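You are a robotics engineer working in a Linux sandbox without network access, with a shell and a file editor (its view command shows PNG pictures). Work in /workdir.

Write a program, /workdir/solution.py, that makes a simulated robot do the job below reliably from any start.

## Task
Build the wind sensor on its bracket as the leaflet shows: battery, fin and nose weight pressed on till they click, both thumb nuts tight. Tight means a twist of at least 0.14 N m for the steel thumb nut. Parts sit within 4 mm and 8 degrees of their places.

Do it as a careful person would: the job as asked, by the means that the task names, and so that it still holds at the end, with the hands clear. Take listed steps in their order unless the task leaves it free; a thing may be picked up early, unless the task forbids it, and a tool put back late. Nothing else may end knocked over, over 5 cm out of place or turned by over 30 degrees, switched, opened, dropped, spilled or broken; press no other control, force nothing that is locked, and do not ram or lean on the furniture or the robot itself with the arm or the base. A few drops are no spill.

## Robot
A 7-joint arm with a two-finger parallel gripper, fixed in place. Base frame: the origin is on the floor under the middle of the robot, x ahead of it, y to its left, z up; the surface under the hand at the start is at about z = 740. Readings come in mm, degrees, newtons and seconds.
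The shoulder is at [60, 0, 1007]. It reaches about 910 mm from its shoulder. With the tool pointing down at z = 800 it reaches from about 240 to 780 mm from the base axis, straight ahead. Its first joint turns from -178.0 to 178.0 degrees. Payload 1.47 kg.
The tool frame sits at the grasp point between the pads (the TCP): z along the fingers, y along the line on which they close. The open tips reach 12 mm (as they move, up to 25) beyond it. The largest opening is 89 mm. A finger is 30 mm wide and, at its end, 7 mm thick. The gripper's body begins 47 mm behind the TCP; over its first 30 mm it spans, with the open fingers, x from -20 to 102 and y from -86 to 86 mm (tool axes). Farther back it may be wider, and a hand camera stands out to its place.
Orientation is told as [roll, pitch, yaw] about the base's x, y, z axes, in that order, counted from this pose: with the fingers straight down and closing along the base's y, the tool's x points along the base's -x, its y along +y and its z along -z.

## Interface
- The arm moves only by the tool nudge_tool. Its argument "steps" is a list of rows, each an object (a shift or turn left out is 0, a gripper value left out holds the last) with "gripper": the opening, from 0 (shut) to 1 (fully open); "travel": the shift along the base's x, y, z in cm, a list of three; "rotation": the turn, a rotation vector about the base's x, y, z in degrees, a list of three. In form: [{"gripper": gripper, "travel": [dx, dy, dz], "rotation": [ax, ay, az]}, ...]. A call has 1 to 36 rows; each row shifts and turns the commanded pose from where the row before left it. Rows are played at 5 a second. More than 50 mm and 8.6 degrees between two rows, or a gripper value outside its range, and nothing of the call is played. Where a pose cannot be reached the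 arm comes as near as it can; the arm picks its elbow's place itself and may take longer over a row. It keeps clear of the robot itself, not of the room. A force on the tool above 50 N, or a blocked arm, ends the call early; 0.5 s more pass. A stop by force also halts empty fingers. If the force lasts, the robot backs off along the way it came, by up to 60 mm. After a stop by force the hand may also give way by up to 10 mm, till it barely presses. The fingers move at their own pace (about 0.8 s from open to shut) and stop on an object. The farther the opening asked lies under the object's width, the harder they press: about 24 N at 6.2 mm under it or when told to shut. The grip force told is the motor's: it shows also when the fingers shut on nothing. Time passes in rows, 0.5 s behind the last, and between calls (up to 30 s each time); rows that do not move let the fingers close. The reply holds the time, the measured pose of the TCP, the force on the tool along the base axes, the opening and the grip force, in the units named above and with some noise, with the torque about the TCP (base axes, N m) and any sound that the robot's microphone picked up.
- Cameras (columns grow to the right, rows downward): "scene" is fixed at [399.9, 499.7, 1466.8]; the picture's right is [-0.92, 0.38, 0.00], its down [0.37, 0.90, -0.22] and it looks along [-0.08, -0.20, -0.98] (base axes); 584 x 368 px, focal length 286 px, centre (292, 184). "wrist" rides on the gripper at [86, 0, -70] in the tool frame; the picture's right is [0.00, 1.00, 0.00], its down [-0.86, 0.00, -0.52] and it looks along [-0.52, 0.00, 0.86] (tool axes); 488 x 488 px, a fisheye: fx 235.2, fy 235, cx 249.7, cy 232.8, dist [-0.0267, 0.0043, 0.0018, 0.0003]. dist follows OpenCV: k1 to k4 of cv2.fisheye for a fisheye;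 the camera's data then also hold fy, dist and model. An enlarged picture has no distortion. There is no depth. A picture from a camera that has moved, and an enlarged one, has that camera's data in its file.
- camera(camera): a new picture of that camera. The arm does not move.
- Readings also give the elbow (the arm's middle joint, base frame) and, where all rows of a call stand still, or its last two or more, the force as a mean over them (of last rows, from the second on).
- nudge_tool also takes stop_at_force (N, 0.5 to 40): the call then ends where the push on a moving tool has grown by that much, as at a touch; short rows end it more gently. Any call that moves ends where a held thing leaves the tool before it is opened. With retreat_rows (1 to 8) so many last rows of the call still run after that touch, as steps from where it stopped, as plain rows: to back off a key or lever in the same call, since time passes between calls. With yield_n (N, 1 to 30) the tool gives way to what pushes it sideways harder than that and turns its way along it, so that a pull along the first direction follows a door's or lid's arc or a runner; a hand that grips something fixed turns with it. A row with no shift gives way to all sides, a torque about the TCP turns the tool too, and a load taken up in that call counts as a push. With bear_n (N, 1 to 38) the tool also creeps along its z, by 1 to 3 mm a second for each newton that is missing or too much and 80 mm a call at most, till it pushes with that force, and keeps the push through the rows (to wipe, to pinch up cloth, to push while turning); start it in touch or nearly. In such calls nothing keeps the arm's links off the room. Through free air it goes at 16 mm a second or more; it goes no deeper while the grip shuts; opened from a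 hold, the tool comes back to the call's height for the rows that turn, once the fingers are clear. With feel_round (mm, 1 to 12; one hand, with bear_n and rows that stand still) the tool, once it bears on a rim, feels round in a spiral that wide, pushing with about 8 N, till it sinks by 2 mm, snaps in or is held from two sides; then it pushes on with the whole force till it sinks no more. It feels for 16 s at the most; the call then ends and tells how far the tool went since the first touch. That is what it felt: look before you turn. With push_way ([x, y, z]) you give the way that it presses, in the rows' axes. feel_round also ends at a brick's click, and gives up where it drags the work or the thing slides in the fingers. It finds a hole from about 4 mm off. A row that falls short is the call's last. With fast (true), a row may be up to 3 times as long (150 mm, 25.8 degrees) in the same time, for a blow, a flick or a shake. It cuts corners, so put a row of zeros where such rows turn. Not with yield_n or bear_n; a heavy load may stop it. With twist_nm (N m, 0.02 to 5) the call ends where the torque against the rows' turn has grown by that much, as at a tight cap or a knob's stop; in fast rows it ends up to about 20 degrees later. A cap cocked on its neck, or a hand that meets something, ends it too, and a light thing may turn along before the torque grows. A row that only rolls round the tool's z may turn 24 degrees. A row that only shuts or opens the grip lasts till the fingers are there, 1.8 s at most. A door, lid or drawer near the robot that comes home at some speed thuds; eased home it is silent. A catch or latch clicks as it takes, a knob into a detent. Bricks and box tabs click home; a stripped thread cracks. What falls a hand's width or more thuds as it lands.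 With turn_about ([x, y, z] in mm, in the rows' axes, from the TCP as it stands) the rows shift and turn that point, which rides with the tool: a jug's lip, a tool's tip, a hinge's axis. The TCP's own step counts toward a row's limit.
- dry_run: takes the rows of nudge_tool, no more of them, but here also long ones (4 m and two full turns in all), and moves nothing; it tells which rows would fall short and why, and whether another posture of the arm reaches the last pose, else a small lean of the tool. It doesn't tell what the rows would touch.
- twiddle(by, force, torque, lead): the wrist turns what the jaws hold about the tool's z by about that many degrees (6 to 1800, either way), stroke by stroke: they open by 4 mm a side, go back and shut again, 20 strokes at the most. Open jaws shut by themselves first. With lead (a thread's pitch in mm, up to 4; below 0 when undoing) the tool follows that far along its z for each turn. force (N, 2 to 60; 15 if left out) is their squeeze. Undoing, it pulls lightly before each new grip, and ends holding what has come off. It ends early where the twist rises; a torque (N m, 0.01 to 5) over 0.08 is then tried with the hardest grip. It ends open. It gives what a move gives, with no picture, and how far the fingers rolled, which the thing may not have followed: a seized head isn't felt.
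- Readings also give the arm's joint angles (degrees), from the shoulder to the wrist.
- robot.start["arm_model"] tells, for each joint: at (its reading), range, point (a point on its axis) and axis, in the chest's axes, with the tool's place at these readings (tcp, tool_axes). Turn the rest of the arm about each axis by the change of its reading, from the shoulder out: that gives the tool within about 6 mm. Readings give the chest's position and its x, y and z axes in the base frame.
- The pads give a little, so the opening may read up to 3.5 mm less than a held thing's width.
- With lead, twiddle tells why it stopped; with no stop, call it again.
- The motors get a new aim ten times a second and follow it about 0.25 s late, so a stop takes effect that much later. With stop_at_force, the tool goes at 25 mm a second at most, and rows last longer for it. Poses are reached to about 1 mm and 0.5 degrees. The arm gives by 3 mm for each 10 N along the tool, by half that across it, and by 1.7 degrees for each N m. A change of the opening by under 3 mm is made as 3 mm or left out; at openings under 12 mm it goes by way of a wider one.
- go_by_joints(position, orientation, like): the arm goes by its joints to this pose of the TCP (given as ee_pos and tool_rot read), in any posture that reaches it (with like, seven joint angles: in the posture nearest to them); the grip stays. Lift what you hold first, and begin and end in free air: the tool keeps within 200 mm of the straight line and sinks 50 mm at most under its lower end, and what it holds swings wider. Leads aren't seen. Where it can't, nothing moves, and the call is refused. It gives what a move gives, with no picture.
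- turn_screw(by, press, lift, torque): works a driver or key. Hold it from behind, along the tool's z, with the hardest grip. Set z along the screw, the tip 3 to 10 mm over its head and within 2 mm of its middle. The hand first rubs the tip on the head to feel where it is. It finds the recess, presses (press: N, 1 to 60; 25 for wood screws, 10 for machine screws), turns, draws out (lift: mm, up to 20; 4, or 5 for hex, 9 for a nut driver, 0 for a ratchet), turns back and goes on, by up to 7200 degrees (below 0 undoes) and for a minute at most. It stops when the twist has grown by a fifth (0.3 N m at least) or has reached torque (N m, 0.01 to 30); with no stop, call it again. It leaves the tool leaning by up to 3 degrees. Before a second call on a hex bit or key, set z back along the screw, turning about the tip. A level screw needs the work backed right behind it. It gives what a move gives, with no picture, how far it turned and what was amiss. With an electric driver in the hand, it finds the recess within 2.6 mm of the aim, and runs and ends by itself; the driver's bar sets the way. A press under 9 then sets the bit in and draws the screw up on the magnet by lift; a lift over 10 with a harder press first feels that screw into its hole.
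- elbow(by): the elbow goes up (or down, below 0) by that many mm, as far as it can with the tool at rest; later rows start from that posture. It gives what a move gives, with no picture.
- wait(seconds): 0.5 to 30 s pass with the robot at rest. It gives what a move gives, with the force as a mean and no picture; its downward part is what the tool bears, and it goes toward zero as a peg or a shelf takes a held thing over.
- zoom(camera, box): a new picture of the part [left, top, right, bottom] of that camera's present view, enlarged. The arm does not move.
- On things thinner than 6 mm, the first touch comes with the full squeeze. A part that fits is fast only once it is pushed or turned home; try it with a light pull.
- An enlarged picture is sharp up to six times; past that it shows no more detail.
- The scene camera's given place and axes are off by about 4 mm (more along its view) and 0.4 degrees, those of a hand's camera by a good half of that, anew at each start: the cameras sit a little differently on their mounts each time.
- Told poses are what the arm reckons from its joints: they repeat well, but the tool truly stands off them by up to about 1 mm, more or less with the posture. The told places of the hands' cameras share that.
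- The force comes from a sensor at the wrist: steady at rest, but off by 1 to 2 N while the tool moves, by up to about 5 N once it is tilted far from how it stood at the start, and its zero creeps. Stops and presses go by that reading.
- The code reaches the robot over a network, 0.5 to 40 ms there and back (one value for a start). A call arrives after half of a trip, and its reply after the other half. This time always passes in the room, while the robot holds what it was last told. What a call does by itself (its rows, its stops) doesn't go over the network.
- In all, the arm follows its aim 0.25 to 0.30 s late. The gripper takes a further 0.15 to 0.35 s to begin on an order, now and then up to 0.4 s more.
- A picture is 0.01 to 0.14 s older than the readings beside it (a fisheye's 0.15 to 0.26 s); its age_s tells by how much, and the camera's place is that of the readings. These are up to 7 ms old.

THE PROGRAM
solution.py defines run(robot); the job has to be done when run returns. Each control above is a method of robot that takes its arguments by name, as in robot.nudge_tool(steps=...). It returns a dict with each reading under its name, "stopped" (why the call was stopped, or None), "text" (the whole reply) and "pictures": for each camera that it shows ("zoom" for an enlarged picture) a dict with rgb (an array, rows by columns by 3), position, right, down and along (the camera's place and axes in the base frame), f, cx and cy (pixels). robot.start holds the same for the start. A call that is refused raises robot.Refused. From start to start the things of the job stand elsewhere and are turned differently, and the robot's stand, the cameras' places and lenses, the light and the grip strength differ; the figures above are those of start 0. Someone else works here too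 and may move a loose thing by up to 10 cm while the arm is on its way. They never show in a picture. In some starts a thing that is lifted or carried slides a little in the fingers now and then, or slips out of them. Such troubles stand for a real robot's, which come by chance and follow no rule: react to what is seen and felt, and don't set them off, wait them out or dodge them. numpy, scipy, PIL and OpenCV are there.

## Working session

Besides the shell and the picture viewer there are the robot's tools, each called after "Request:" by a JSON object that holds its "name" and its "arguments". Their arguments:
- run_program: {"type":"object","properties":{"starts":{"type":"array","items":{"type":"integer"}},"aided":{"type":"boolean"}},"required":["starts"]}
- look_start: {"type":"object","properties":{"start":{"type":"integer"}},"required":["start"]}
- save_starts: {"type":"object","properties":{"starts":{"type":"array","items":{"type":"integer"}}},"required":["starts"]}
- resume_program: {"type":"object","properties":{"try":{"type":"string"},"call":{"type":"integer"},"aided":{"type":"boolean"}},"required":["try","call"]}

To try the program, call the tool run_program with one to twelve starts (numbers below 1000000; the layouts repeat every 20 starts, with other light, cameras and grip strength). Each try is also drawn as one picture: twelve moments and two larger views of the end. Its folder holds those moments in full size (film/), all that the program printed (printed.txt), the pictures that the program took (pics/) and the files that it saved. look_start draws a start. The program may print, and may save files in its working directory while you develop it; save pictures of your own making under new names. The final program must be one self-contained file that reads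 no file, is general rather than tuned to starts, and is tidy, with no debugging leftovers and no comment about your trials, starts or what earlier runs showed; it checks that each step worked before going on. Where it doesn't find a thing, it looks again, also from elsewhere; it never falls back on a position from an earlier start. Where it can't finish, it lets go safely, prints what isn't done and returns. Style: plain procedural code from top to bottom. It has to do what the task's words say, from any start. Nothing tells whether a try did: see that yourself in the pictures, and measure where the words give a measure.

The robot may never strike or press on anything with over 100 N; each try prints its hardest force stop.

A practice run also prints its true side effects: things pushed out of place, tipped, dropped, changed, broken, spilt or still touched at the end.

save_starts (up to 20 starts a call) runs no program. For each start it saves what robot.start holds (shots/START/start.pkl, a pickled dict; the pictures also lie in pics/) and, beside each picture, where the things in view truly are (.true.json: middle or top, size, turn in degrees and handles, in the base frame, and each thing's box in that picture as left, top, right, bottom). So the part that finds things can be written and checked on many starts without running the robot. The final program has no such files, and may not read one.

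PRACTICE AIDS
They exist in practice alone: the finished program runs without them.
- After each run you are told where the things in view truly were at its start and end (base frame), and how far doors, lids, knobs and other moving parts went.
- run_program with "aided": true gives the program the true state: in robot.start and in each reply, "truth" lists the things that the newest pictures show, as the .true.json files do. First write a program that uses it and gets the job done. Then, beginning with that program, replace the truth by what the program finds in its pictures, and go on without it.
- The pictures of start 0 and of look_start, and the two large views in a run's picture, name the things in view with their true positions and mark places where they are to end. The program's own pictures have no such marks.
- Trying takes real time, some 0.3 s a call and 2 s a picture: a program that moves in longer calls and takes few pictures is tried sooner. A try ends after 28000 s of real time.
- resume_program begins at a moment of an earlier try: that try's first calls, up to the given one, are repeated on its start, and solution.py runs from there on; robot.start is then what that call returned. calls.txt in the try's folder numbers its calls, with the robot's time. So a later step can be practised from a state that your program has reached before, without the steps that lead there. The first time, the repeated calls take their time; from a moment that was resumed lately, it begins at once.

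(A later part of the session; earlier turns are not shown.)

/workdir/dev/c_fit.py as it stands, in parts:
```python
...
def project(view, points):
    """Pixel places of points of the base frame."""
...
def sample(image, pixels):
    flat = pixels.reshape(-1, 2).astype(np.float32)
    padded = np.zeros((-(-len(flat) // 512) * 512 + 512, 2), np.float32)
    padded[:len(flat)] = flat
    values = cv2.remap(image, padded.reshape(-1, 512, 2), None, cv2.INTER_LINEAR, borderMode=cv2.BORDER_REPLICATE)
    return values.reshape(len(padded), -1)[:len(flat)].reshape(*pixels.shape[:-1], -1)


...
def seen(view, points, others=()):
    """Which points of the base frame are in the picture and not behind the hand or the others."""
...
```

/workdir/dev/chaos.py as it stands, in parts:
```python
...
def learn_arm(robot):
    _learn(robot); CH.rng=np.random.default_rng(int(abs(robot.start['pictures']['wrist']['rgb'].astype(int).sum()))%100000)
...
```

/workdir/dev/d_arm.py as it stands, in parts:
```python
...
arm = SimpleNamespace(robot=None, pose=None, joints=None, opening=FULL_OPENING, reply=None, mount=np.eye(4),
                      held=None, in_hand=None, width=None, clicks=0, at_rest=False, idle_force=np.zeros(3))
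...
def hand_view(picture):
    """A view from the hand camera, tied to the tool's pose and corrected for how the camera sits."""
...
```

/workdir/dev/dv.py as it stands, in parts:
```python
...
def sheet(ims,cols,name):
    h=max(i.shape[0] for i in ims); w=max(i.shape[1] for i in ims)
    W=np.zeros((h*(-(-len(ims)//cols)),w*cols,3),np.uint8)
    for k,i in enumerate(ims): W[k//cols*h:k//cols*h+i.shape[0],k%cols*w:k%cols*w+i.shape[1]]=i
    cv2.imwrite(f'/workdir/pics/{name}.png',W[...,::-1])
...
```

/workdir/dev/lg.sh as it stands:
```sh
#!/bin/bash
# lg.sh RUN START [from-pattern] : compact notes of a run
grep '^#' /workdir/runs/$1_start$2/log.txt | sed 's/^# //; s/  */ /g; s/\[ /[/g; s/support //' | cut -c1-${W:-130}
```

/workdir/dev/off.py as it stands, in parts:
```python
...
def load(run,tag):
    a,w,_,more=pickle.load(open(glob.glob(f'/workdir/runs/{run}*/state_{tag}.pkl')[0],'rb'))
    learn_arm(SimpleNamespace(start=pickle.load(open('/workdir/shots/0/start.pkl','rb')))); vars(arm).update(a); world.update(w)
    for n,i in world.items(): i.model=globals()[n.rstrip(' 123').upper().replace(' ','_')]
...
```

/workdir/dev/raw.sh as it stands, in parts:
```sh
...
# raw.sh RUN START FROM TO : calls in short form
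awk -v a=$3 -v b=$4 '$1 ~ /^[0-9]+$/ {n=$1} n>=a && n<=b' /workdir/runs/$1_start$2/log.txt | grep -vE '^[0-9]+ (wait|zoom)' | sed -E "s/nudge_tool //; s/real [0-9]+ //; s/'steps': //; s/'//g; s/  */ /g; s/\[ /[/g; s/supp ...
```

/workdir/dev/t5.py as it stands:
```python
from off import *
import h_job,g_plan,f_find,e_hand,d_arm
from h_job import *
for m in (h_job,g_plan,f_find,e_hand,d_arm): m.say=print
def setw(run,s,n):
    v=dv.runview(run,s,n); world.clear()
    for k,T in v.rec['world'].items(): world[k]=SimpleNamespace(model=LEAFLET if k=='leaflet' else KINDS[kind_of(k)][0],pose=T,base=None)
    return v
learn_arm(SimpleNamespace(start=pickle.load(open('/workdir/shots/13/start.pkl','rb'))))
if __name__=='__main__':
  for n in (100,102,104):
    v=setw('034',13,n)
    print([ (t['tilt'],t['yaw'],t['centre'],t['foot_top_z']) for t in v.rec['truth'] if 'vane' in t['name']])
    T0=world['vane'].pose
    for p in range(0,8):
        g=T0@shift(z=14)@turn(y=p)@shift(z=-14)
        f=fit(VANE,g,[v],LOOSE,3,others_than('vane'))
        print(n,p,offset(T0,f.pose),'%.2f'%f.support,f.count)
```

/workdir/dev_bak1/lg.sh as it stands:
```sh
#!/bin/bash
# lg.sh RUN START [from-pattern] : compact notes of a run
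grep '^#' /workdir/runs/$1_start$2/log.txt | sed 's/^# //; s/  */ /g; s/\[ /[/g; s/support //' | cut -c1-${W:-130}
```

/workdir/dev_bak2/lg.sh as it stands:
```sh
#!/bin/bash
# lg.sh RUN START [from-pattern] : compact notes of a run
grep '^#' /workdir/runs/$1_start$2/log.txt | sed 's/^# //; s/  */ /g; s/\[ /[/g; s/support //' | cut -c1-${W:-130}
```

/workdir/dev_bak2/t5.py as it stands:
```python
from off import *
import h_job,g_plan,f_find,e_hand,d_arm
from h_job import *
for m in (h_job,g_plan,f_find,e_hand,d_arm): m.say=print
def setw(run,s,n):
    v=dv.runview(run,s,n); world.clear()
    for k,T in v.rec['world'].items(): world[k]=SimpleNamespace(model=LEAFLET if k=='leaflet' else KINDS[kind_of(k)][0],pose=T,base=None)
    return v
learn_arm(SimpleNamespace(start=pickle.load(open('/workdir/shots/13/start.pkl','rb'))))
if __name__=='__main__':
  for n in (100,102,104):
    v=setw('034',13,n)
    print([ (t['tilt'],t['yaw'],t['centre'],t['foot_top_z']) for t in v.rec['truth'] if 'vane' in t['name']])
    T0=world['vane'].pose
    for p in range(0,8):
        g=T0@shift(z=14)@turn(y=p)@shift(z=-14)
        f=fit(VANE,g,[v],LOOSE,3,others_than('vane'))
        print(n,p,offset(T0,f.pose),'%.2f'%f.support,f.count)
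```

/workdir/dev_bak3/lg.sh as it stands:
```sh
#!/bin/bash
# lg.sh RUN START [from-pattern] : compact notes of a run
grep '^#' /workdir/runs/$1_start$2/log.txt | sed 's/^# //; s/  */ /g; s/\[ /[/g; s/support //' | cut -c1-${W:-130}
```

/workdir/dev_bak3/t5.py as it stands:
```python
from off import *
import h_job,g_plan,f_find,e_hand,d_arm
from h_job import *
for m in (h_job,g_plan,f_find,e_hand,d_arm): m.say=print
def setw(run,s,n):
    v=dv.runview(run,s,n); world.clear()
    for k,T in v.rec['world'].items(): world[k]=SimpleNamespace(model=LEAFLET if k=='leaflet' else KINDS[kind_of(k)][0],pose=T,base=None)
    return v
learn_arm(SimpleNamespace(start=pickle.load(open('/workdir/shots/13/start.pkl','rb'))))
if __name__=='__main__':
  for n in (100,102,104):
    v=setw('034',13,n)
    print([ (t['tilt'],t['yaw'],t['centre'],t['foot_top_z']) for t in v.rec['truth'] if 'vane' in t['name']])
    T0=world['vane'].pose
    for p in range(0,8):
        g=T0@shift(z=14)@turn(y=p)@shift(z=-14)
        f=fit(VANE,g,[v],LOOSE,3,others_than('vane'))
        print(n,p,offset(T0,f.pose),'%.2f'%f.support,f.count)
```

View /workdir/pics/vw.png

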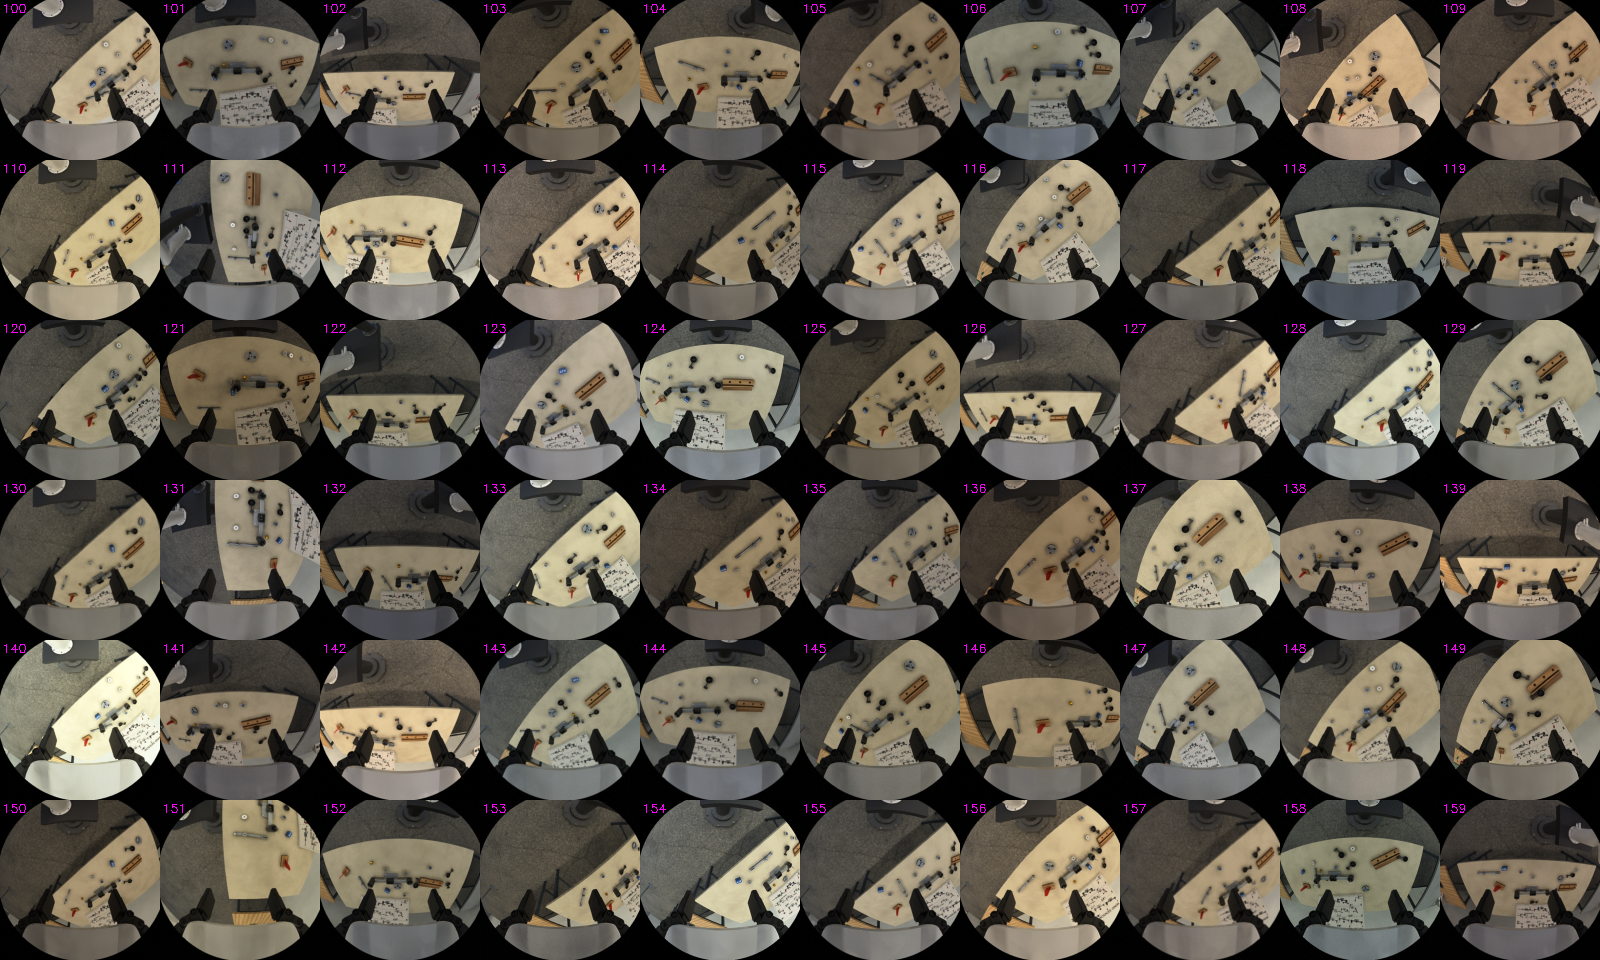

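```bash
cd /workdir/dev; cat > t15.py <<'E'
from t5 import *
def startview(s):
    st=pickle.load(open(f'/workdir/shots/{s}/start.pkl','rb')); learn_arm(SimpleNamespace(start=st)); arm.mount=np.eye(4)
    return hand_view(st['pictures']['wrist']),st
if __name__=='__main__':
  for s in [*range(20),*range(100,160)]:
    v,st=startview(s)
    import json
    tr=json.load(open(f'/workdir/shots/{s}/pics/000_wrist.true.json'))
    tr=tr if isinstance(tr,list) else tr.get('things',tr)
    c=np.array([t['centre'] for t in tr]); 
    P=np.array([[*(p[:2]+d),740] for p in c for d in [(45,0),(-45,0),(0,45),(0,-45)]]); P=P[seen(v,P)]
    rgb=np.median(sample(v.rgb,project(v,P)),0); body=np.median(v.rgb[400:440,200:300].reshape(-1,3),0)
    f=lambda x: np.log(x+8)@np.array([[1/3,1,1],[1/3,0,-2],[1/3,-1,1]])
    print(s,rgb.round(),body.round(),f(rgb),f(rgb)-f(body))
E
python3 t15.py
```

```text
0 [159. 143. 110.] [137. 130. 119.] [ 4.97  0.35 -0.14] [ 0.05  0.22 -0.1 ]
1 [126. 115.  94.] [116. 113. 110.] [ 4.78  0.28 -0.1 ] [-0.02  0.23 -0.1 ]
2 [110. 103.  86.] [100. 103. 108.] [ 4.67  0.23 -0.11] [-0.04  0.3  -0.13]
3 [151. 130.  96.] [121. 109.  97.] [ 4.88  0.42 -0.13] [ 0.12  0.21 -0.12]
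4 [138. 125. 100.] [79. 77. 76.] [ 4.85  0.29 -0.11] [ 0.4   0.26 -0.12]
5 [135. 125. 105.] [103. 102. 100.] [ 4.86  0.23 -0.1 ] [ 0.16  0.21 -0.09]
6 [115. 104.  83.] [91. 91. 94.] [ 4.68  0.3  -0.11] [ 0.08  0.33 -0.14]
7 [167. 150. 125.] [127. 121. 116.] [ 5.04  0.28 -0.08] [ 0.18  0.19 -0.08]
8 [152. 143. 118.] [136. 136. 130.] [ 4.98  0.24 -0.13] [ 0.02  0.19 -0.08]
9 [148. 130. 101.] [143. 133. 121.] [ 4.89  0.35 -0.11] [-0.05  0.2  -0.09]
10 [149. 137. 108.] [124. 121. 112.] [ 4.93  0.3  -0.14] [ 0.09  0.2  -0.09]
11 [165. 144. 108.] [156. 144. 128.] [ 4.98  0.39 -0.14] [-0.03  0.21 -0.1 ]
12 [118. 107.  84.] [93. 93. 94.] [ 4.7   0.31 -0.13] [ 0.08  0.32 -0.14]
13 [149. 133. 108.] [101.  97.  92.] [ 4.92  0.3  -0.09] [ 0.27  0.22 -0.08]
14 [158. 148. 123.] [111. 110. 107.] [ 5.01  0.24 -0.12] [ 0.25  0.21 -0.1 ]
15 [190. 178. 149.] [127. 126. 124.] [ 5.19  0.23 -0.1 ] [ 0.29  0.21 -0.1 ]
16 [200. 179. 144.] [182. 170. 154.] [ 5.2   0.31 -0.1 ] [ 0.03  0.15 -0.07]
17 [140. 122.  93.] [124. 111.  98.] [ 4.83  0.38 -0.12] [ 0.05  0.16 -0.11]
18 [150. 126.  90.] [112. 102.  90.] [ 4.85  0.47 -0.15] [ 0.16  0.27 -0.13]
19 [128. 118. 100.] [110. 111. 114.] [ 4.81  0.23 -0.08] [ 0.03  0.26 -0.1 ]
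100 [183. 165. 136.] [143. 136. 128.] [ 5.13  0.29 -0.08] [ 0.16  0.18 -0.07]
101 [114. 106.  90.] [101. 102. 106.] [ 4.71  0.23 -0.08] [-0.    0.27 -0.1 ]
102 [166. 150. 122.] [96. 95. 98.] [ 5.03  0.29 -0.09] [ 0.38  0.31 -0.13]
103 [137. 118.  86.] [106.  96.  83.] [ 4.79  0.43 -0.15] [ 0.16  0.2  -0.11]
104 [144. 130. 101.] [89. 87. 87.] [ 4.88  0.33 -0.14] [ 0.32  0.31 -0.16]
105 [127. 110.  85.] [107.  98.  89.] [ 4.74  0.38 -0.1 ] [ 0.08  0.21 -0.1 ]
106 [126. 123. 105.] [103. 110. 119.] [ 4.83  0.17 -0.12] [ 0.06  0.31 -0.13]
107 [141. 132. 111.] [113. 114. 112.] [ 4.91  0.22 -0.1 ] [ 0.11  0.21 -0.07]
108 [183. 151. 116.] [177. 155. 137.] [ 5.05  0.43 -0.07] [-0.05  0.19 -0.08]
109 [163. 136. 103.] [132. 117. 104.] [ 4.94  0.43 -0.09] [ 0.11  0.21 -0.1 ]
110 [199. 180. 134.] [181. 167. 141.] [ 5.18  0.38 -0.19] [ 0.04  0.14 -0.11]
111 [147. 139. 120.] [120. 120. 121.] [ 4.96  0.19 -0.09] [ 0.11  0.2  -0.09]
112 [197. 180. 144.] [143. 140. 136.] [ 5.19  0.3  -0.12] [ 0.2   0.25 -0.12]
113 [202. 177. 138.] [163. 149. 138.] [ 5.18  0.36 -0.11] [ 0.12  0.21 -0.12]
114 [141. 126. 100.] [112. 106.  96.] [ 4.86  0.32 -0.1 ] [ 0.14  0.18 -0.06]
115 [184. 168. 137.] [135. 130. 125.] [ 5.14  0.28 -0.11] [ 0.21  0.21 -0.11]
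116 [170. 156. 128.] [131. 128. 121.] [ 5.06  0.27 -0.11] [ 0.16  0.19 -0.08]
117 [154. 139. 107.] [99. 96. 91.] [ 4.94  0.34 -0.15] [ 0.3   0.27 -0.13]
118 [139. 138. 120.] [75. 82. 92.] [ 4.94  0.14 -0.12] [ 0.43  0.33 -0.15]
119 [161. 144. 114.] [85. 84. 86.] [ 4.99  0.33 -0.1 ] [ 0.45  0.34 -0.14]
120 [137. 129. 104.] [118. 117. 110.] [ 4.87  0.26 -0.15] [ 0.06  0.19 -0.1 ]
121 [110.  95.  71.] [84. 78. 70.] [ 4.59  0.4  -0.14] [ 0.15  0.24 -0.11]
122 [140. 130. 101.] [101. 104. 107.] [ 4.87  0.3  -0.16] [ 0.15  0.36 -0.16]
123 [162. 153. 133.] [142. 140. 141.] [ 5.05  0.19 -0.08] [ 0.05  0.18 -0.1 ]
124 [164. 159. 135.] [125. 131. 135.] [ 5.08  0.18 -0.12] [ 0.15  0.26 -0.11]
125 [138. 122.  91.] [101.  94.  81.] [ 4.82  0.39 -0.16] [ 0.21  0.19 -0.09]
126 [187. 170. 136.] [134. 132. 133.] [ 5.14  0.3  -0.13] [ 0.19  0.3  -0.15]
127 [187. 166. 133.] [126. 119. 113.] [ 5.13  0.32 -0.09] [ 0.28  0.22 -0.1 ]
128 [201. 197. 170.] [155. 159. 158.] [ 5.28  0.16 -0.12] [ 0.18  0.18 -0.09]
129 [149. 141. 116.] [127. 127. 121.] [ 4.96  0.24 -0.13] [ 0.07  0.19 -0.09]
130 [159. 146. 113.] [119. 115. 106.] [ 4.98  0.33 -0.16] [ 0.19  0.22 -0.12]
131 [149. 139. 119.] [119. 116. 113.] [ 4.96  0.21 -0.08] [ 0.14  0.17 -0.08]
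132 [127. 118.  95.] [73. 74. 80.] [ 4.79  0.27 -0.13] [ 0.36  0.35 -0.19]
133 [192. 183. 147.] [140. 140. 132.] [ 5.2   0.25 -0.16] [ 0.22  0.2  -0.11]
134 [145. 128.  98.] [103.  96.  88.] [ 4.87  0.37 -0.12] [ 0.23  0.22 -0.11]
135 [136. 124. 101.] [112. 109. 110.] [ 4.85  0.27 -0.11] [ 0.08  0.26 -0.15]
136 [128. 108.  79.] [101.  90.  78.] [ 4.71  0.44 -0.12] [ 0.13  0.2  -0.1 ]
137 [176. 163. 131.] [152. 149. 139.] [ 5.1   0.28 -0.14] [ 0.06  0.2  -0.09]
138 [135. 120.  99.] [113. 111. 113.] [ 4.83  0.29 -0.08] [ 0.04  0.29 -0.11]
139 [182. 157. 120.] [121. 115. 113.] [ 5.07  0.39 -0.11] [ 0.25  0.33 -0.15]
140 [243. 238. 199.] [213. 215. 197.] [ 5.45  0.19 -0.16] [ 0.08  0.12 -0.06]
141 [128. 115.  93.] [91. 88. 89.] [ 4.78  0.3  -0.1 ] [ 0.2   0.28 -0.14]
142 [208. 181. 139.] [155. 147. 140.] [ 5.2   0.39 -0.12] [ 0.16  0.29 -0.12]
143 [154. 151. 128.] [122. 127. 126.] [ 5.02  0.18 -0.14] [ 0.13  0.21 -0.09]
144 [134. 126. 106.] [111. 114. 119.] [ 4.86  0.22 -0.1 ] [ 0.05  0.29 -0.12]
145 [141. 130. 103.] [115. 113. 106.] [ 4.88  0.3  -0.14] [ 0.1   0.22 -0.09]
146 [144. 126.  95.] [113. 109. 104.] [ 4.85  0.38 -0.14] [ 0.1   0.31 -0.13]
147 [149. 142. 121.] [119. 120. 121.] [ 4.98  0.2  -0.11] [ 0.12  0.22 -0.11]
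148 [157. 144. 114.] [149. 143. 132.] [ 4.98  0.3  -0.13] [-0.03  0.19 -0.09]
149 [146. 133. 104.] [116. 110. 100.] [ 4.9   0.32 -0.13] [ 0.14  0.18 -0.09]
150 [160. 140. 108.] [105.  98.  87.] [ 4.96  0.37 -0.12] [ 0.31  0.19 -0.07]
151 [167. 152. 113.] [133. 127. 108.] [ 5.01  0.37 -0.19] [ 0.14  0.17 -0.08]
152 [136. 127. 102.] [104. 107. 107.] [ 4.86  0.27 -0.14] [ 0.12  0.3  -0.11]
153 [160. 143. 118.] [106. 104.  98.] [ 4.99  0.29 -0.08] [ 0.29  0.21 -0.04]
154 [203. 195. 162.] [152. 154. 148.] [ 5.27  0.22 -0.14] [ 0.2   0.19 -0.09]
155 [170. 157. 130.] [128. 126. 122.] [ 5.07  0.25 -0.1 ] [ 0.18  0.21 -0.08]
156 [193. 167. 128.] [165. 152. 135.] [ 5.13  0.39 -0.12] [ 0.06  0.2  -0.08]
157 [155. 138. 108.] [130. 122. 114.] [ 4.95  0.34 -0.12] [ 0.08  0.22 -0.12]
158 [124. 122.  98.] [110. 118. 119.] [ 4.81  0.22 -0.19] [-0.01  0.29 -0.13]
159 [131. 116.  93.] [101.  98. 100.] [ 4.79  0.32 -0.08] [ 0.11  0.31 -0.13]
```

```bash
cd /workdir/dev; W=150 ./lg.sh 040 21 | grep -v '^pick_out' | head -120
```

```text
leaflet 0.43214027160621643
mount [0.16 -0.8 -0.21 -0.08 -0. 0.05] [469.87 119.5 740. ] -90.03135626283414 12
checkpoint 0 68
aside cup 1 0.5099700318006218 0.0 [0. 0. 0.] [234.77 464.02 748.61] 89.99999999999999
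measure cup 1 42 [1.61 -2.11 -0.71 -0.1 0.18 -0.3 ] 0.97 377
measure cup 1 43 [0.02 0.12 0.4 0.52 -0.05 0.09] 0.98 364
measure cup 1 44 [-0.13 -0.25 -0.16 0.01 -0.15 0.29] 0.98 366
measure cup 1 45 [0.14 1.07 -0.39 0. -0.09 -0.76] 0.99 378
aside nut 1 5.798983904386997 3.2 [0. 0. 0.] [548.28 -200.08 741. ] 0.0
measure nut 1 46 [0. 0.19 0.27 0. 0. -0. ] 1.00 137
measure nut 1 47 [0.44 -0. 0.07 0.53 -0.81 0.1 ] 0.99 123
measure nut 1 48 [-0.03 0.08 -0.12 -0.05 0.04 0. ] 1.00 123
measure nut 1 49 [-0.18 -0.27 0.21 0. 0. -0. ] 1.00 137
aside nose 7.229665265327615 4.2 [0. 0. 0.] [389.11 -367.47 741. ] 0.0
measure nose 50 [0.18 0.23 0.02 0. 0. -0. ] 0.93 39
measure nose 51 [-0.1 -0.46 -0.02 0.32 -0.3 -0.58] 0.93 50
CHAOS nose way height 156
TROUBLE chaos
tumbled nose 54 [489.62 -163.08 752. ] ['0.99', '0.99', '0.99', '0.99', '0.99', '0.99', '0.99', '0.61', '0.61', '0.62', '0.65', '0.63']
examine nose 54 ['1.02', '0.58', '0.66'] 228 [489.2 -163.79 739.74] [0. 0. 1.]
plan battery 5.6119255233645395 0.0 0 [0. 0. 0.]
measure battery 57 [0.05 0.36 -0.03 0. 0. 0.42] 0.99 116
measure battery 58 [-0.95 -0.29 -0.47 0.2 0.73 0.11] 1.00 95
measure battery 59 [0.34 -0.04 0.39 -0.08 0.24 0.05] 0.99 96
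measure bracket 60 [-0.13 0.02 0. 0. 0. -0. ] 0.97 142
measure battery 61 [0.09 -0.04 0.1 -0.01 -0. 0.1 ] 1.00 96
felt [-0.41 -0.23 9.97 -0.1 -0.13 0.04] [-0.2 0.1 0.1]
measure battery 62 [1.23 -0.19 1.53 -0.17 -0.54 -0.43] 1.00 92
sits battery [-1.23 0.19 1.53] 0.5694853763020811
checkpoint 1 167
plan bearing 1 2.408102276889748 0.0 0 [0. 0. 0.]
measure bearing 1 63 [0.9 -0.3 0.21 0. 0. -0. ] 1.00 187
measure bearing 1 64 [0.2 0.17 -0.05 -0.03 -0.1 0. ] 1.00 175
CHAOS bearing 1 way height 146
TROUBLE chaos
measure bracket 66 [0.14 0.03 -0.06 0. 0. -0. ] 0.97 236
measure bracket 68 [0.33 0.23 -0.22 0. 0. -0. ] 0.96 224
review bearing 1 67 [-0.17 -0.33 -3.64 -0.45 0.43 -0. ] 0.7369414
sits bearing 1 [-0.17 -0.33 -3.64] 0.6197051565342285
measure bearing 1 70 [1.12 0.89 -1.98 0.37 -0.99 -0. ] 0.85 120
TROUBLE the fingers missed the bearing 1
measure bracket 71 [-0.08 -0.11 -0.03 0. 0. -0. ] 0.99 233
measure bracket 73 [0.05 -0.43 0.12 0. 0. -0. ] 0.99 216
review bearing 1 72 [-0.75 0.27 3.07 -10.68 -9.87 -0.07] 0.72302604
sits bearing 1 [-0.75 0.27 3.07] 14.540366859453673
measure bearing 1 75 [-0.81 0.09 0.28 -0.32 0.9 0. ] 0.74 141
TROUBLE the fingers missed the bearing 1
measure bracket 76 [-0.07 0.23 -0.17 0. 0. -0. ] 0.97 220
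measure bracket 78 [-0.1 -0.03 0.06 0. 0. -0. ] 0.97 223
review bearing 1 77 [1.59 0.73 3.1 -11.01 -11.51 0.05] 0.7672009
sits bearing 1 [1.59 0.73 3.1 ] 15.930547105170437
measure bearing 1 80 [-2. 1.42 0.98 0.93 -1.36 -0. ] 0.78 143
TROUBLE the fingers missed the bearing 1
measure bracket 81 [0.12 0.26 -0.13 0. 0. -0. ] 0.98 211
measure bracket 83 [-0.38 -0.31 0.15 0. 0. -0. ] 0.97 223
review bearing 1 82 [0.54 0.3 -4.42 1.11 -0.23 0. ] 0.72549266
sits bearing 1 [0.54 0.3 -4.42] 1.1336107633098182
measure bearing 1 85 [-0.2 0.86 -2.97 4.08 1.11 0. ] 0.72 111
TROUBLE the fingers missed the bearing 1
measure bracket 86 [0.25 0.22 -0.1 0. 0. -0. ] 0.99 239
measure bracket 88 [-0.04 0.06 0.11 0. 0. -0. ] 0.97 222
review bearing 1 87 [-2.67 -0.51 -0.3 -9.95 -1.9 0.16] 0.7415752
sits bearing 1 [-2.67 -0.51 -0.3 ] 10.127446046287133
measure bearing 1 90 [2.66 4.03 -0.71 2.59 -0.82 0.02] 0.87 131
TROUBLE the fingers missed the bearing 1
measure bracket 91 [0.22 -0.23 -0.09 0. 0. -0. ] 0.96 234
measure bracket 93 [-0.14 -0.09 0.03 0. 0. -0. ] 0.97 223
review bearing 1 92 [0.06 -0.03 -3.54 -0.8 0.24 -0. ] 0.7672934
sits bearing 1 [0.06 -0.03 -3.54] 0.8348699902868796
measure bearing 1 95 [-1.61 2.39 0.89 -3.08 0.52 -0.01] 0.89 127
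TROUBLE the fingers missed the bearing 1
measure bracket 96 [-0.07 0.15 -0.04 0. 0. -0. ] 0.97 239
measure bracket 98 [-0.09 -0.19 0.07 0. 0. -0. ] 0.96 224
review bearing 1 97 [0.38 0.19 -6.6 0.51 0.01 0. ] 0.75780666
sits bearing 1 [0.38 0.19 -6.6 ] 0.5101156703175718
TROUBLE there is no way to take hold of the bearing 1 again
GAVE UP there is no way to take hold of the bearing 1 again
truth bearing [-197.49 -36.8 11.31] yaw -154.96864373716585 tilt 0 [740.0, 762.0]
truth bearing [-133.41 -179.76 11.31] yaw 16.03135626283415 tilt 0 [740.0, 762.0]
truth rotor hub [49.57 -139.66 14.31] yaw 17.03135626283415 tilt 0 [740.0, 768.0]
truth wind cup [-437.57 123.07 8.31] yaw 39.03135626283415 tilt 90 [730.0, 767.0]
truth wind cup [-377.38 -224.9 8.31] yaw 150.03135626283415 tilt 90 [730.0, 767.0]
truth wind cup [-366.5 -2.89 12.31] yaw -99.96864373716585 tilt 90 [730.0, 774.0]
truth vane arm [339.39 191.49 14.31] yaw 2.0313562628341515 tilt 0 [740.0, 768.0]
truth tail fin [356.53 -57.5 47.31] yaw -33.96864373716585 tilt 0 [745.0, 829.0]
truth nose weight [282.48 20.46 11.31] yaw 74.03135626283415 tilt 0 [740.0, 762.0]
truth sensor battery [-0.51 0.31 58.31] yaw 0.031356262834151494 tilt 1 [782.0, 814.0]
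truth steel thumb nut [-179.41 -176.79 8.31] yaw 178.03135626283415 tilt 0 [740.0, 756.0]
truth steel thumb nut [319.45 79.48 8.31] yaw -89.96864373716585 tilt 0 [740.0, 756.0]
truth cup stand [-370.48 -48.89 12.31] yaw 15.031356262834151 tilt 0 [740.0, 763.0]
truth leaflet [-78.65 261.27 133.31] yaw 13.031356262834151 tilt 0 [740.0, 1005.0]
```

```bash
cd /workdir/runs; grep -l "left the tool" */log.txt | while read f; do echo "== $f"; grep -n -B1 "left the tool" $f | grep -v "^--" | grep -v TROUBLE | sed -E "s/real [0-9]+ //; s/'steps': //; s/'//g; s/  */ /g; s/, /,/g; s/like: \[[^]]*\]//" | cut -c1-260 | grep "left the\|stopped" ; done
```

```text
== 029_start4/log.txt
198:146 go_by_joints {position: [521.53,-299.09,969.96],orientation: [-0.08,-0.16,135.34],} t 181.0 [490.4,-302.9,925.0] [-0.1,0.2,120.9] [0.2,1.8,2.2] [-0.2,-0.04,0.0] 0.0 22.9 [-30.2,12.9,-5.4,108.1,1.5,58.8,22.9] {heard: thud,stopped: the held thing left th
== 034_start5/log.txt
352:258 nudge_tool {(6,[23.28,-59.32,128.47],[0.0,0.0,-0.0])} t 361.1 [466.8,626.6,990.0] [0.1,26.6,-68.7] [0.6,-0.1,1.0] [-0.04,0.07,0.02] 0.0 13.6 [48.7,54.1,4.0,39.0,20.5,74.3,-64.0] {heard: thud,stopped: stopped in row 4: the held thing left the tool; the 
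428:317 go_by_joints {position: [506.75,352.67,905.02],orientation: [88.48,0.39,-66.2],} t 450.1 [419.5,295.6,833.8] [38.6,3.5,-98.2] [0.9,-2.4,1.3] [0.22,0.22,0.18] 10.0 2.4 [49.6,5.3,-3.7,141.4,-79.0,28.8,35.9] {stopped: the held thing left the tool; the com
== 037_start6/log.txt
183:133 nudge_tool {(3,[0.0,0.0,20.0],[0.0,0.0,0.0])} t 157.9 [672.5,302.8,803.6] [0.1,0.1,-165.2] [0.2,0.1,0.5] [-0.01,0.03,0.01] 0.0 22.8 [26.2,53.6,0.3,63.7,-0.4,62.6,11.8] {stopped: stopped in row 3: the held thing left the tool; the commanded pose is } 
631:458 go_by_joints {position: [610.88,-66.28,928.95],orientation: [0.18,-3.59,84.4],} t 926.0 [630.6,-111.5,928.6] [0.0,-0.2,100.3] [1.3,-0.2,-0.4] [0.01,0.22,0.01] 0.0 22.5 [-8.8,23.3,-2.9,92.6,1.4,64.2,67.7] {stopped: the held thing left the tool; the comm
== 038_start19/log.txt
450:339 nudge_tool {(1,[0.0,0.0,0.0],[0.0,0.0,0.0])} t 527.9 [440.3,339.7,781.0] [0.1,11.4,-179.8] [0.7,-0.4,1.2] [0.06,0.11,0.02] 14.7 3.9 [42.8,20.7,0.3,126.8,-18.7,25.3,59.3] {mean force: [0.15,-0.7,1.1],stopped: stopped in row 1: the held thing left the to
== 038_start5/log.txt
76:55 go_by_joints {position: [329.99,401.78,844.19],orientation: [-1.26,-10.6,-120.36],} t 68.6 [392.9,400.2,816.2] [-1.7,-9.5,-179.2] [-1.1,0.7,0.5] [-0.02,-0.11,-0.01] 11.1 1.2 [48.1,24.4,-0.9,110.0,10.8,51.4,39.5] {stopped: the held thing left the tool; th
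== 038_start9/log.txt
403:302 nudge_tool {(5,[0.02,0.25,109.86],[0.15,0.09,0.1])} t 433.0 [161.6,497.1,909.7] [0.0,11.9,-59.8] [0.7,0.3,-0.5] [-0.04,0.09,0.01] 15.1 2.6 [72.3,5.3,3.5,123.2,11.7,43.5,-52.4] {stopped: stopped in row 5: the held thing left the tool; the commanded pose
== 040_start27/log.txt
970:731 go_by_joints {position: [602.03,-128.33,834.97],orientation: [-1.83,53.92,-91.76],} t 1375.5 [579.9,-72.5,807.2] [-0.7,-3.9,175.7] [-0.3,-0.9,0.3] [0.12,-0.08,0.0] 0.0 22.7 [2.0,25.5,-10.9,110.6,6.9,48.4,-8.5] {stopped: the held thing left the tool; th
== 040_start35/log.txt
293:225 go_by_joints {position: [515.74,362.35,970.06],orientation: [0.48,-0.12,165.06],} t 338.1 [422.5,377.9,869.6] [0.3,0.2,-153.0] [1.2,-2.0,2.3] [0.3,0.06,0.02] 0.0 22.6 [47.1,16.5,-0.8,112.9,-0.2,50.6,19.5] {stopped: the held thing left the tool; the com
== 040_start37/log.txt
898:674 nudge_tool {(5,[-0.33,-0.19,109.96],[0.07,0.07,-0.1])} t 1248.0 [683.8,-30.7,899.0] [-0.1,-0.1,134.9] [0.1,0.3,0.4] [-0.05,0.01,-0.01] 0.0 22.5 [-1.6,33.6,-1.7,81.7,1.1,64.7,41.6] {stops so far: 2,the hardest at 66 N,stopped: stopped in row 5: the held
== 040_start38/log.txt
431:343 nudge_tool {(4,[-52.32,-65.92,-3.68],[0.01,0.17,0.2])} t 583.9 [448.2,-274.8,795.1] [-0.1,0.0,120.1] [0.2,-0.3,0.0] [0.01,0.05,0.0] 0.0 22.7 [-30.3,16.8,-5.0,127.1,2.5,36.2,22.7] {stopped: stopped in row 4: the held thing left the tool; the commanded p
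```

```bash
cd /workdir/dev; for s in 22 36; do echo "=== $s"; W=170 ./lg.sh 040 $s | grep -v '^pick_out\|^measure\|^felt\|^borne\|^truth\|^REFUSED' | head -70;  W=170 ./lg.sh 040 $s | grep '^truth' | grep -i 'bearing\|fin'; done
```

```text
=== 22
leaflet 0.542656728839295
mount [2.88 1.04 0.07 -0.02 0.03 -0.09] [569.6 220.61 740. ] -90.0848401581378 12
checkpoint 0 55
plan battery 5.4499717474412 0.0 0 [0. 0. 0.]
CHAOS battery over height 102
TROUBLE chaos
plan battery 5.098783228863238 1.0 0 [0. 0. 0.]
sits battery [0.37 -0.49 -0.29] 0.8699826422095812
checkpoint 1 116
plan bearing 1 2.417471619379802 0.0 0 [0. 0. 0.]
CHAOS bearing 1 over height 151
TROUBLE chaos
review bearing 1 56 [0.4 0.12 0.35 -0.18 0.1 -0. ] 1.0
sits bearing 1 [0.4 0.12 0.35] 0.20003141681664077
sits bearing 1 [-0.36 0.43 0.42] 0.014245480941674772
checkpoint 2 175
plan bearing 2 2.4284168109558855 0.0 0 [0. 0. 0.]
CHAOS bearing 2 way height 147
TROUBLE chaos
review bearing 2 69 [3.5 0.99 4.46 -12.11 -13.34 0.1 ] 0.48212564
tumbled bearing 2 73 [527.7 402.74 752. ] ['0.20', '0.22', '0.19', '0.21', '0.19', '0.23', '0.25', '0.23', '0.25', '0.20', '0.21', '0.25']
examine bearing 2 73 ['0.31', '0.41'] 235 [549.27 407.39 750.88] [0. 1. 0.]
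tumbled bearing 2 77 [525.73 401.36 752. ] ['0.25', '0.18', '0.25', '0.19', '0.23', '0.21', '0.27', '0.25', '0.20', '0.21', '0.20', '0.27']
examine bearing 2 77 ['0.27', '0.46'] 203 [567.76 396.01 750.92] [0. 1. 0.]
tumbled bearing 2 83 [624.13 215.77 752. ] ['0.23', '0.17', '0.35', '0.31', '0.22', '0.13', '0.20', '0.30', '0.25', '0.29', '0.30', '0.21']
examine bearing 2 83 ['0.24', '0.43'] 80 [569.13 217.98 765.47] [-0.43 0.56 -0.71]
TROUBLE not to be seen: bearing 2
review bearing 2 102 [-1.94 1.34 3.2 -10.47 -0.68 0.07] 0.48667744
tumbled bearing 2 106 [527.84 402.75 752. ] ['0.26', '0.27', '0.26', '0.25', '0.31', '0.30', '0.26', '0.30', '0.27', '0.28', '0.30', '0.27']
examine bearing 2 106 ['0.32', '0.48'] 238 [549.42 407.44 751.15] [0. 1. 0.]
tumbled bearing 2 110 [526.31 400.87 752. ] ['0.25', '0.24', '0.25', '0.23', '0.25', '0.22', '0.26', '0.24', '0.25', '0.23', '0.25', '0.26']
examine bearing 2 110 ['0.32', '0.45'] 205 [564.77 406.56 751.05] [0. 1. 0.]
tumbled bearing 2 116 [627.34 211.35 752. ] ['0.23', '0.21', '0.08', '0.30', '0.20', '0.13', '0.18', '0.17', '0.25', '0.24', '0.22', '0.29']
examine bearing 2 116 ['0.19', '0.34'] 128 [574.84 231.49 750.83] [0. 1. 0.]
tumbled bearing 2 120 [530.7 271.81 752. ] ['0.00', '0.34', '0.46', '0.64', '0.31', '0.61', '0.62', '0.46', '0.31', '0.39', '0.38', '0.31']
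examine bearing 2 120 ['0.35', '0.38'] 176 [580.75 263.88 767.27] [0.84 0.55 0.02]
TROUBLE not to be seen: bearing 2
review bearing 2 137 [-0.25 0.45 2.44 -12.55 1.97 -0.16] 0.47991377
tumbled bearing 2 141 [527.8 401.64 752. ] ['0.17', '0.19', '0.19', '0.14', '0.16', '0.22', '0.22', '0.20', '0.22', '0.19', '0.22', '0.21']
examine bearing 2 141 ['0.24', '0.31'] 450 [557.76 387.61 750.62] [0. 1. 0.]
tumbled bearing 2 145 [525.36 401.59 752. ] ['0.23', '0.19', '0.20', '0.26', '0.25', '0.18', '0.22', '0.28', '0.19', '0.19', '0.18', '0.20']
examine bearing 2 145 ['0.29', '0.49'] 237 [567.87 399.35 751.05] [0. 1. 0.]
tumbled bearing 2 151 [625.55 214.55 752. ] ['0.23', '0.20', '0.17', '0.19', '0.24', '0.44', '0.31', '0.26', '0.27', '0.15', '0.20', '0.23']
examine bearing 2 151 ['0.27', '0.51'] 412 [583.83 226.89 750.71] [0. 1. 0.]
TROUBLE not to be seen: bearing 2
review bearing 2 170 [0.38 0.19 -6.83 -0.45 -0.59 0. ] 0.4945442
tumbled bearing 2 174 [528.09 402.68 752. ] ['0.19', '0.19', '0.21', '0.19', '0.19', '0.22', '0.23', '0.19', '0.23', '0.20', '0.24', '0.23']
examine bearing 2 174 ['0.26', '0.39'] 136 [549.15 402.47 751. ] [0. 1. 0.]
tumbled bearing 2 178 [525.28 402.84 752. ] ['0.27', '0.16', '0.17', '0.20', '0.19', '0.21', '0.25', '0.19', '0.19', '0.23', '0.22', '0.23']
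examine bearing 2 178 ['0.27', '0.48'] 199 [567.75 395.95 750.94] [0. 1. 0.]
tumbled bearing 2 183 [627.4 165.44 752. ] ['0.79', '0.19', '0.47', '0.21', '0.33', '0.52', '0.38', '0.34', '0.35', '0.36', '0.42', '0.52']
examine bearing 2 183 ['0.28', '0.51'] 229 [602.16 187.7 750.73] [0. 1. 0.]
tumbled bearing 2 187 [626.34 212.95 752. ] ['0.21', '0.30', '0.17', '0.16', '0.17', '0.23', '0.35', '0.26', '0.23', '0.26', '0.26', '0.14']
examine bearing 2 187 ['0.20', '0.35'] 220 [597.63 207.27 750.77] [0. 1. 0.]
tumbled bearing 2 196 [604.53 278.1 752. ] ['0.14', '0.47', '0.07', '0.16', '0.32', '0.31', '0.33', '0.35', '0.36', '0.32', '0.64', '0.16']
examine bearing 2 196 ['0.59', '0.59'] 71 [570.1 304.67 776.45] [0.73 -0.68 -0.07]
TROUBLE not to be seen: bearing 2
review bearing 2 208 [-0.66 1.48 3.03 -10.81 0.84 -0.09] 0.4490836
tumbled bearing 2 212 [527.43 402.07 752. ] ['0.23', '0.21', '0.26', '0.26', '0.25', '0.24', '0.26', '0.30', '0.25', '0.23', '0.24', '0.23']
examine bearing 2 212 ['0.33', '0.38'] 255 [546.57 393.86 750.78] [0. 1. 0.]
tumbled bearing 2 216 [525.93 401.29 752. ] ['0.25', '0.16', '0.23', '0.17', '0.21', '0.19', '0.21', '0.17', '0.19', '0.25', '0.17', '0.16']
examine bearing 2 216 ['0.25', '0.49'] 201 [545.99 401.88 750.76] [0. 1. 0.]
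tumbled bearing 2 222 [623.25 217.32 752. ] ['0.29', '0.15', '0.15', '0.11', '0.19', '0.12', '0.20', '0.17', '0.16', '0.18', '0.24', '0.18']
examine bearing 2 222 ['0.04', '0.41'] 139 [594.13 194.32 750.94] [0. 1. 0.]
TROUBLE not to be seen: bearing 2
review bearing 2 241 [-2.97 1.74 4.51 -10.86 11.69 -0.07] 0.47126582
tumbled bearing 2 245 [527.83 402.46 752. ] ['0.21', '0.24', '0.24', '0.24', '0.29', '0.26', '0.28', '0.27', '0.24', '0.23', '0.27', '0.26']
examine bearing 2 245 ['0.29', '0.40'] 224 [567.26 402.75 750.45] [0. 1. 0.]
tumbled bearing 2 249 [526.74 400.63 752. ] ['0.25', '0.24', '0.24', '0.26', '0.23', '0.26', '0.24', '0.25', '0.24', '0.26', '0.27', '0.27']
examine bearing 2 249 ['0.28', '0.41'] 226 [546.4 394.09 750.48] [0. 1. 0.]
truth bearing [-180.75 -43. 10.99] yaw -9.915159841862192 tilt 0 [740.0, 762.0]
truth bearing [-120.82 0.09 56.99] yaw -44.91515984186219 tilt 0 [786.0, 808.0]
=== 36
leaflet 0.555460901145098
mount [-0.53 -2.75 -2.51 -0.15 -0.02 0.04] [459.84 346.87 740. ] -45.35908831680487 12
checkpoint 0 53
aside cup 3 3.1266935984860225 1.5 [0. 0. 0.] [48.29 543.49 748.61] 89.99999999999999
CHAOS cup 3 way height 71
TROUBLE chaos
tumbled cup 3 37 [118.55 565.7 752. ] ['0.32', '0.33', '0.43', '0.28', '0.32', '0.35', '0.38', '0.48', '0.28', '0.31', '0.34', '0.32']
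examine cup 3 37 ['0.88', '0.44'] 1067 [149.08 537.41 746.57] [0.21 -0.98 -0.01]
plan battery 5.146916726919058 1.0 0 [0. 0. 0.]
sits battery [0.15 0.09 0.37] 0.35610577024530754
checkpoint 1 111
plan bearing 1 2.4550434468077307 0.0 0 [0. 0. 0.]
CHAOS bearing 1 now height 58
TROUBLE chaos
tumbled bearing 1 50 [49.64 450.93 752. ] ['0.34', '0.40', '0.55', '0.50', '0.37', '0.25', '0.19', '0.39', '0.39', '0.39', '0.27', '0.43']
examine bearing 1 50 ['0.27', '0.47'] 159 [18.69 427.57 769.6 ] [-0.96 0.26 -0.08]
tumbled bearing 1 54 [48.42 447.26 752. ] ['0.21', '0.20', '0.25', '0.22', '0.20', '0.21', '0.26', '0.25', '0.27', '0.21', '0.36', '0.35']
examine bearing 1 54 ['0.29', '0.31'] 122 [13.44 418.59 748.48] [-0.86 0.11 0.51]
tumbled bearing 1 61 [473.45 285.18 752. ] ['0.26', '0.27', '0.24', '0.23', '0.00', '0.05', '0.00', '0.04', '0.01', '0.10', '0.12', '0.21']
examine bearing 1 61 ['0.11', '0.24'] 170 [501.49 303.61 776.74] [-0.09 0.88 0.48]
tumbled bearing 1 73 [483.37 386.87 752. ] ['0.18', '0.08', '0.15', '0.08', '0.16', '0.20', '0.13', '0.21', '0.26', '0.09', '0.17', '0.33']
examine bearing 1 73 ['0.03', '0.28'] 62 [462.97 344.69 766.28] [-0.58 0.61 -0.54]
TROUBLE not to be seen: bearing 1
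tumbled bearing 1 78 [49.91 451.31 752. ] ['0.29', '0.33', '0.22', '0.32', '0.17', '0.30', '0.19', '0.15', '0.21', '0.20', '0.23', '0.15']
examine bearing 1 78 ['0.26', '0.35'] 174 [19.79 424.7 750.86] [0. 1. 0.]
tumbled bearing 1 82 [50.19 446.88 752. ] ['0.34', '0.19', '0.35', '0.50', '0.39', '0.41', '0.29', '0.30', '0.34', '0.32', '0.36', '0.36']
examine bearing 1 82 ['0.24', '0.53'] 96 [-3.4 410.34 750.94] [0. 1. 0.]
tumbled bearing 1 98 [482.77 387.41 752. ] ['0.00', '0.04', '0.00', '0.11', '0.13', '0.24', '0.01', '0.39', '0.07', '0.27', '0.10', '0.18']
examine bearing 1 98 ['0.12', '0.47'] 191 [446.39 394.68 750.83] [0. 1. 0.]
TROUBLE not to be seen: bearing 1
tumbled bearing 1 103 [50.29 450.67 752. ] ['0.28', '0.20', '0.13', '0.16', '0.20', '0.26', '0.26', '0.17', '0.15', '0.21', '0.21', '0.58']
examine bearing 1 103 ['0.23', '0.34'] 527 [42.81 451.89 744.2 ] [0.36 0.07 0.93]
tumbled bearing 1 107 [49.17 446.99 752. ] ['0.23', '0.28', '0.36', '0.12', '0.19', '0.20', '0.28', '0.25', '0.18', '0.23', '0.19', '0.26']
examine bearing 1 107 ['0.30', '0.32'] 85 [6.15 421.23 764.47] [-0.29 0.29 -0.91]
tumbled bearing 1 114 [474.94 281.69 752. ] ['0.59', '0.60', '0.29', '0.29', '0.27', '0.13', '0.07', '0.00', '0.47', '0.09', '0.29', '0.25']
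examine bearing 1 114 ['0.15', '0.21'] 132 [502.9 289.86 781.13] [0.63 -0.77 -0.11]
tumbled bearing 1 126 [478.57 395.03 752. ] ['0.25', '0.04', '0.06', '0.10', '0.18', '0.03', '0.24', '0.09', '0.53', '0.46', '0.19', '0.16']
examine bearing 1 126 ['0.07', '0.36'] 243 [437.1 392.21 750.91] [0. 1. 0.]
TROUBLE not to be seen: bearing 1
tumbled bearing 1 131 [50.72 450.81 752. ] ['0.24', '0.24', '0.22', '0.27', '0.30', '0.29', '0.32', '0.47', '0.30', '0.37', '0.47', '0.25']
examine bearing 1 131 ['0.41', '0.47'] 112 [0.65 423.07 750.97] [0. 1. 0.]
tumbled bearing 1 135 [49.18 447.13 752. ] ['0.31', '0.38', '0.34', '0.37', '0.44', '0.30', '0.27', '0.25', '0.37', '0.17', '0.20', '0.27']
examine bearing 1 135 ['0.42', '0.55'] 85 [13.43 407.18 750.9 ] [0. 1. 0.]
tumbled bearing 1 142 [483.26 277.1 752. ] ['0.56', '0.55', '0.57', '0.63', '0.32', '0.33', '0.33', '0.34', '0.25', '0.33', '0.30', '0.31']
examine bearing 1 142 ['0.10', '0.31'] 169 [494.09 298.47 785. ] [-0.53 0.8 -0.27]
tumbled bearing 1 149 [526.64 333.15 752. ] ['0.10', '0.11', '0.09', '0.20', '0.19', '0.07', '0.15', '0.13', '0.27', '0.11', '0.12', '0.18']
examine bearing 1 149 ['0.03', '0.50'] 269 [485.53 335.52 750.81] [0. 1. 0.]
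tumbled bearing 1 157 [482.84 387.86 752. ] ['0.23', '0.21', '0.12', '0.12', '0.15', '0.10', '0.17', '0.41', '0.30', '0.38', '0.16', '0.18']
examine bearing 1 157 ['0.20', '0.90'] 63 [460.03 351.78 773.81] [0.4 0.06 -0.91]
TROUBLE not to be seen: bearing 1
tumbled bearing 1 162 [51.03 450.74 752. ] ['0.37', '0.39', '0.39', '0.19', '0.21', '0.36', '0.21', '0.37', '0.32', '0.37', '0.31', '0.23']
examine bearing 1 162 ['0.28', '0.33'] 65 [19.02 411.25 749.99] [-0.11 0.22 0.97]
tumbled bearing 1 166 [48.6 447.71 752. ] ['0.37', '0.31', '0.26', '0.29', '0.14', '0.24', '0.37', '0.47', '0.22', '0.28', '0.25', '0.51']
examine bearing 1 166 ['0.29', '0.47'] 166 [15.16 429.56 770.99] [0.16 0.98 -0.11]
tumbled bearing 1 173 [481.8 278.07 752. ] ['0.70', '0.72', '0.61', '0.65', '0.63', '0.29', '0.38', '0.22', '0.31', '0.69', '0.69', '0.28']
examine bearing 1 173 ['0.12', '0.62'] 269 [524.69 297.09 779.51] [0.91 0.27 0.33]
aside nose 0.007212003504753616 0.0 [0. 0. 0.] [556.31 -69. 741. ] 0.0
aside nut 1 0.2567747363600124 0.0 [0. 0. 0.] [18.81 498.61 741. ] 0.0
aside hub 0.1640196370590845 0.0 [0. 0. 0.] [417.37 213.69 741. ] 0.0
CHAOS hub way height 58
TROUBLE chaos
tumbled hub 188 [425.85 210.43 752. ] ['0.84', '0.55', '0.55', '0.54', '0.54', '0.48', '0.53', '0.31', '0.26', '0.53', '0.47', '0.84']
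examine hub 188 ['0.88', '0.28', '0.28', '0.41'] 1452 [425.47 209.17 740.04] [0. 0. 1.]
aside hub 0.03399800569811974 0.0 [0. 0. 0.] [471.1 166.17 741. ] 0.0
aside fin 1.4735453096441242 0.0 [0. 0. 0.] [613.59 184.17 769.55] 0.0
CHAOS fin now height 78
TROUBLE chaos
aside fin 1.448478253145026 0.0 [0. 0. 0.] [613.59 184.17 769.55] 0.0
aside fin 2.725317772075617 1.2 [0. 0. 0.] [613.59 184.17 769.55] 0.0
aside fin 2.6952324889592703 1.2 [0. 0. 0.] [613.59 184.17 769.55] 0.0
truth bearing [-119.91 0.26 57.14] yaw 116.3590883168049 tilt 0 [786.0, 808.0]
truth bearing [-363.21 -216.23 11.14] yaw -42.64091168319513 tilt 0 [740.0, 762.0]
truth tail fin [258.91 32.34 17.14] yaw -43.64091168319513 tilt 106 [740.0, 775.0]
```

```bash
cd /workdir/dev; cat > t16.py <<'E'
from t5 import *
run,s=sys.argv[1],int(sys.argv[2]); ims=[]
for n in eval(sys.argv[3]):
    v=setw(run,s,n); im=(255*(v.rgb/255)**.8).astype(np.uint8); im=cv2.resize(im,(380,380)); cv2.putText(im,str(n),(2,12),0,.5,(255,0,255)); ims.append(im)
sheet(ims,4,'vw')
E
python3 t16.py 040 22 '[72,73,74,75,76,77,78,79]'
```

```text
(no output)
```

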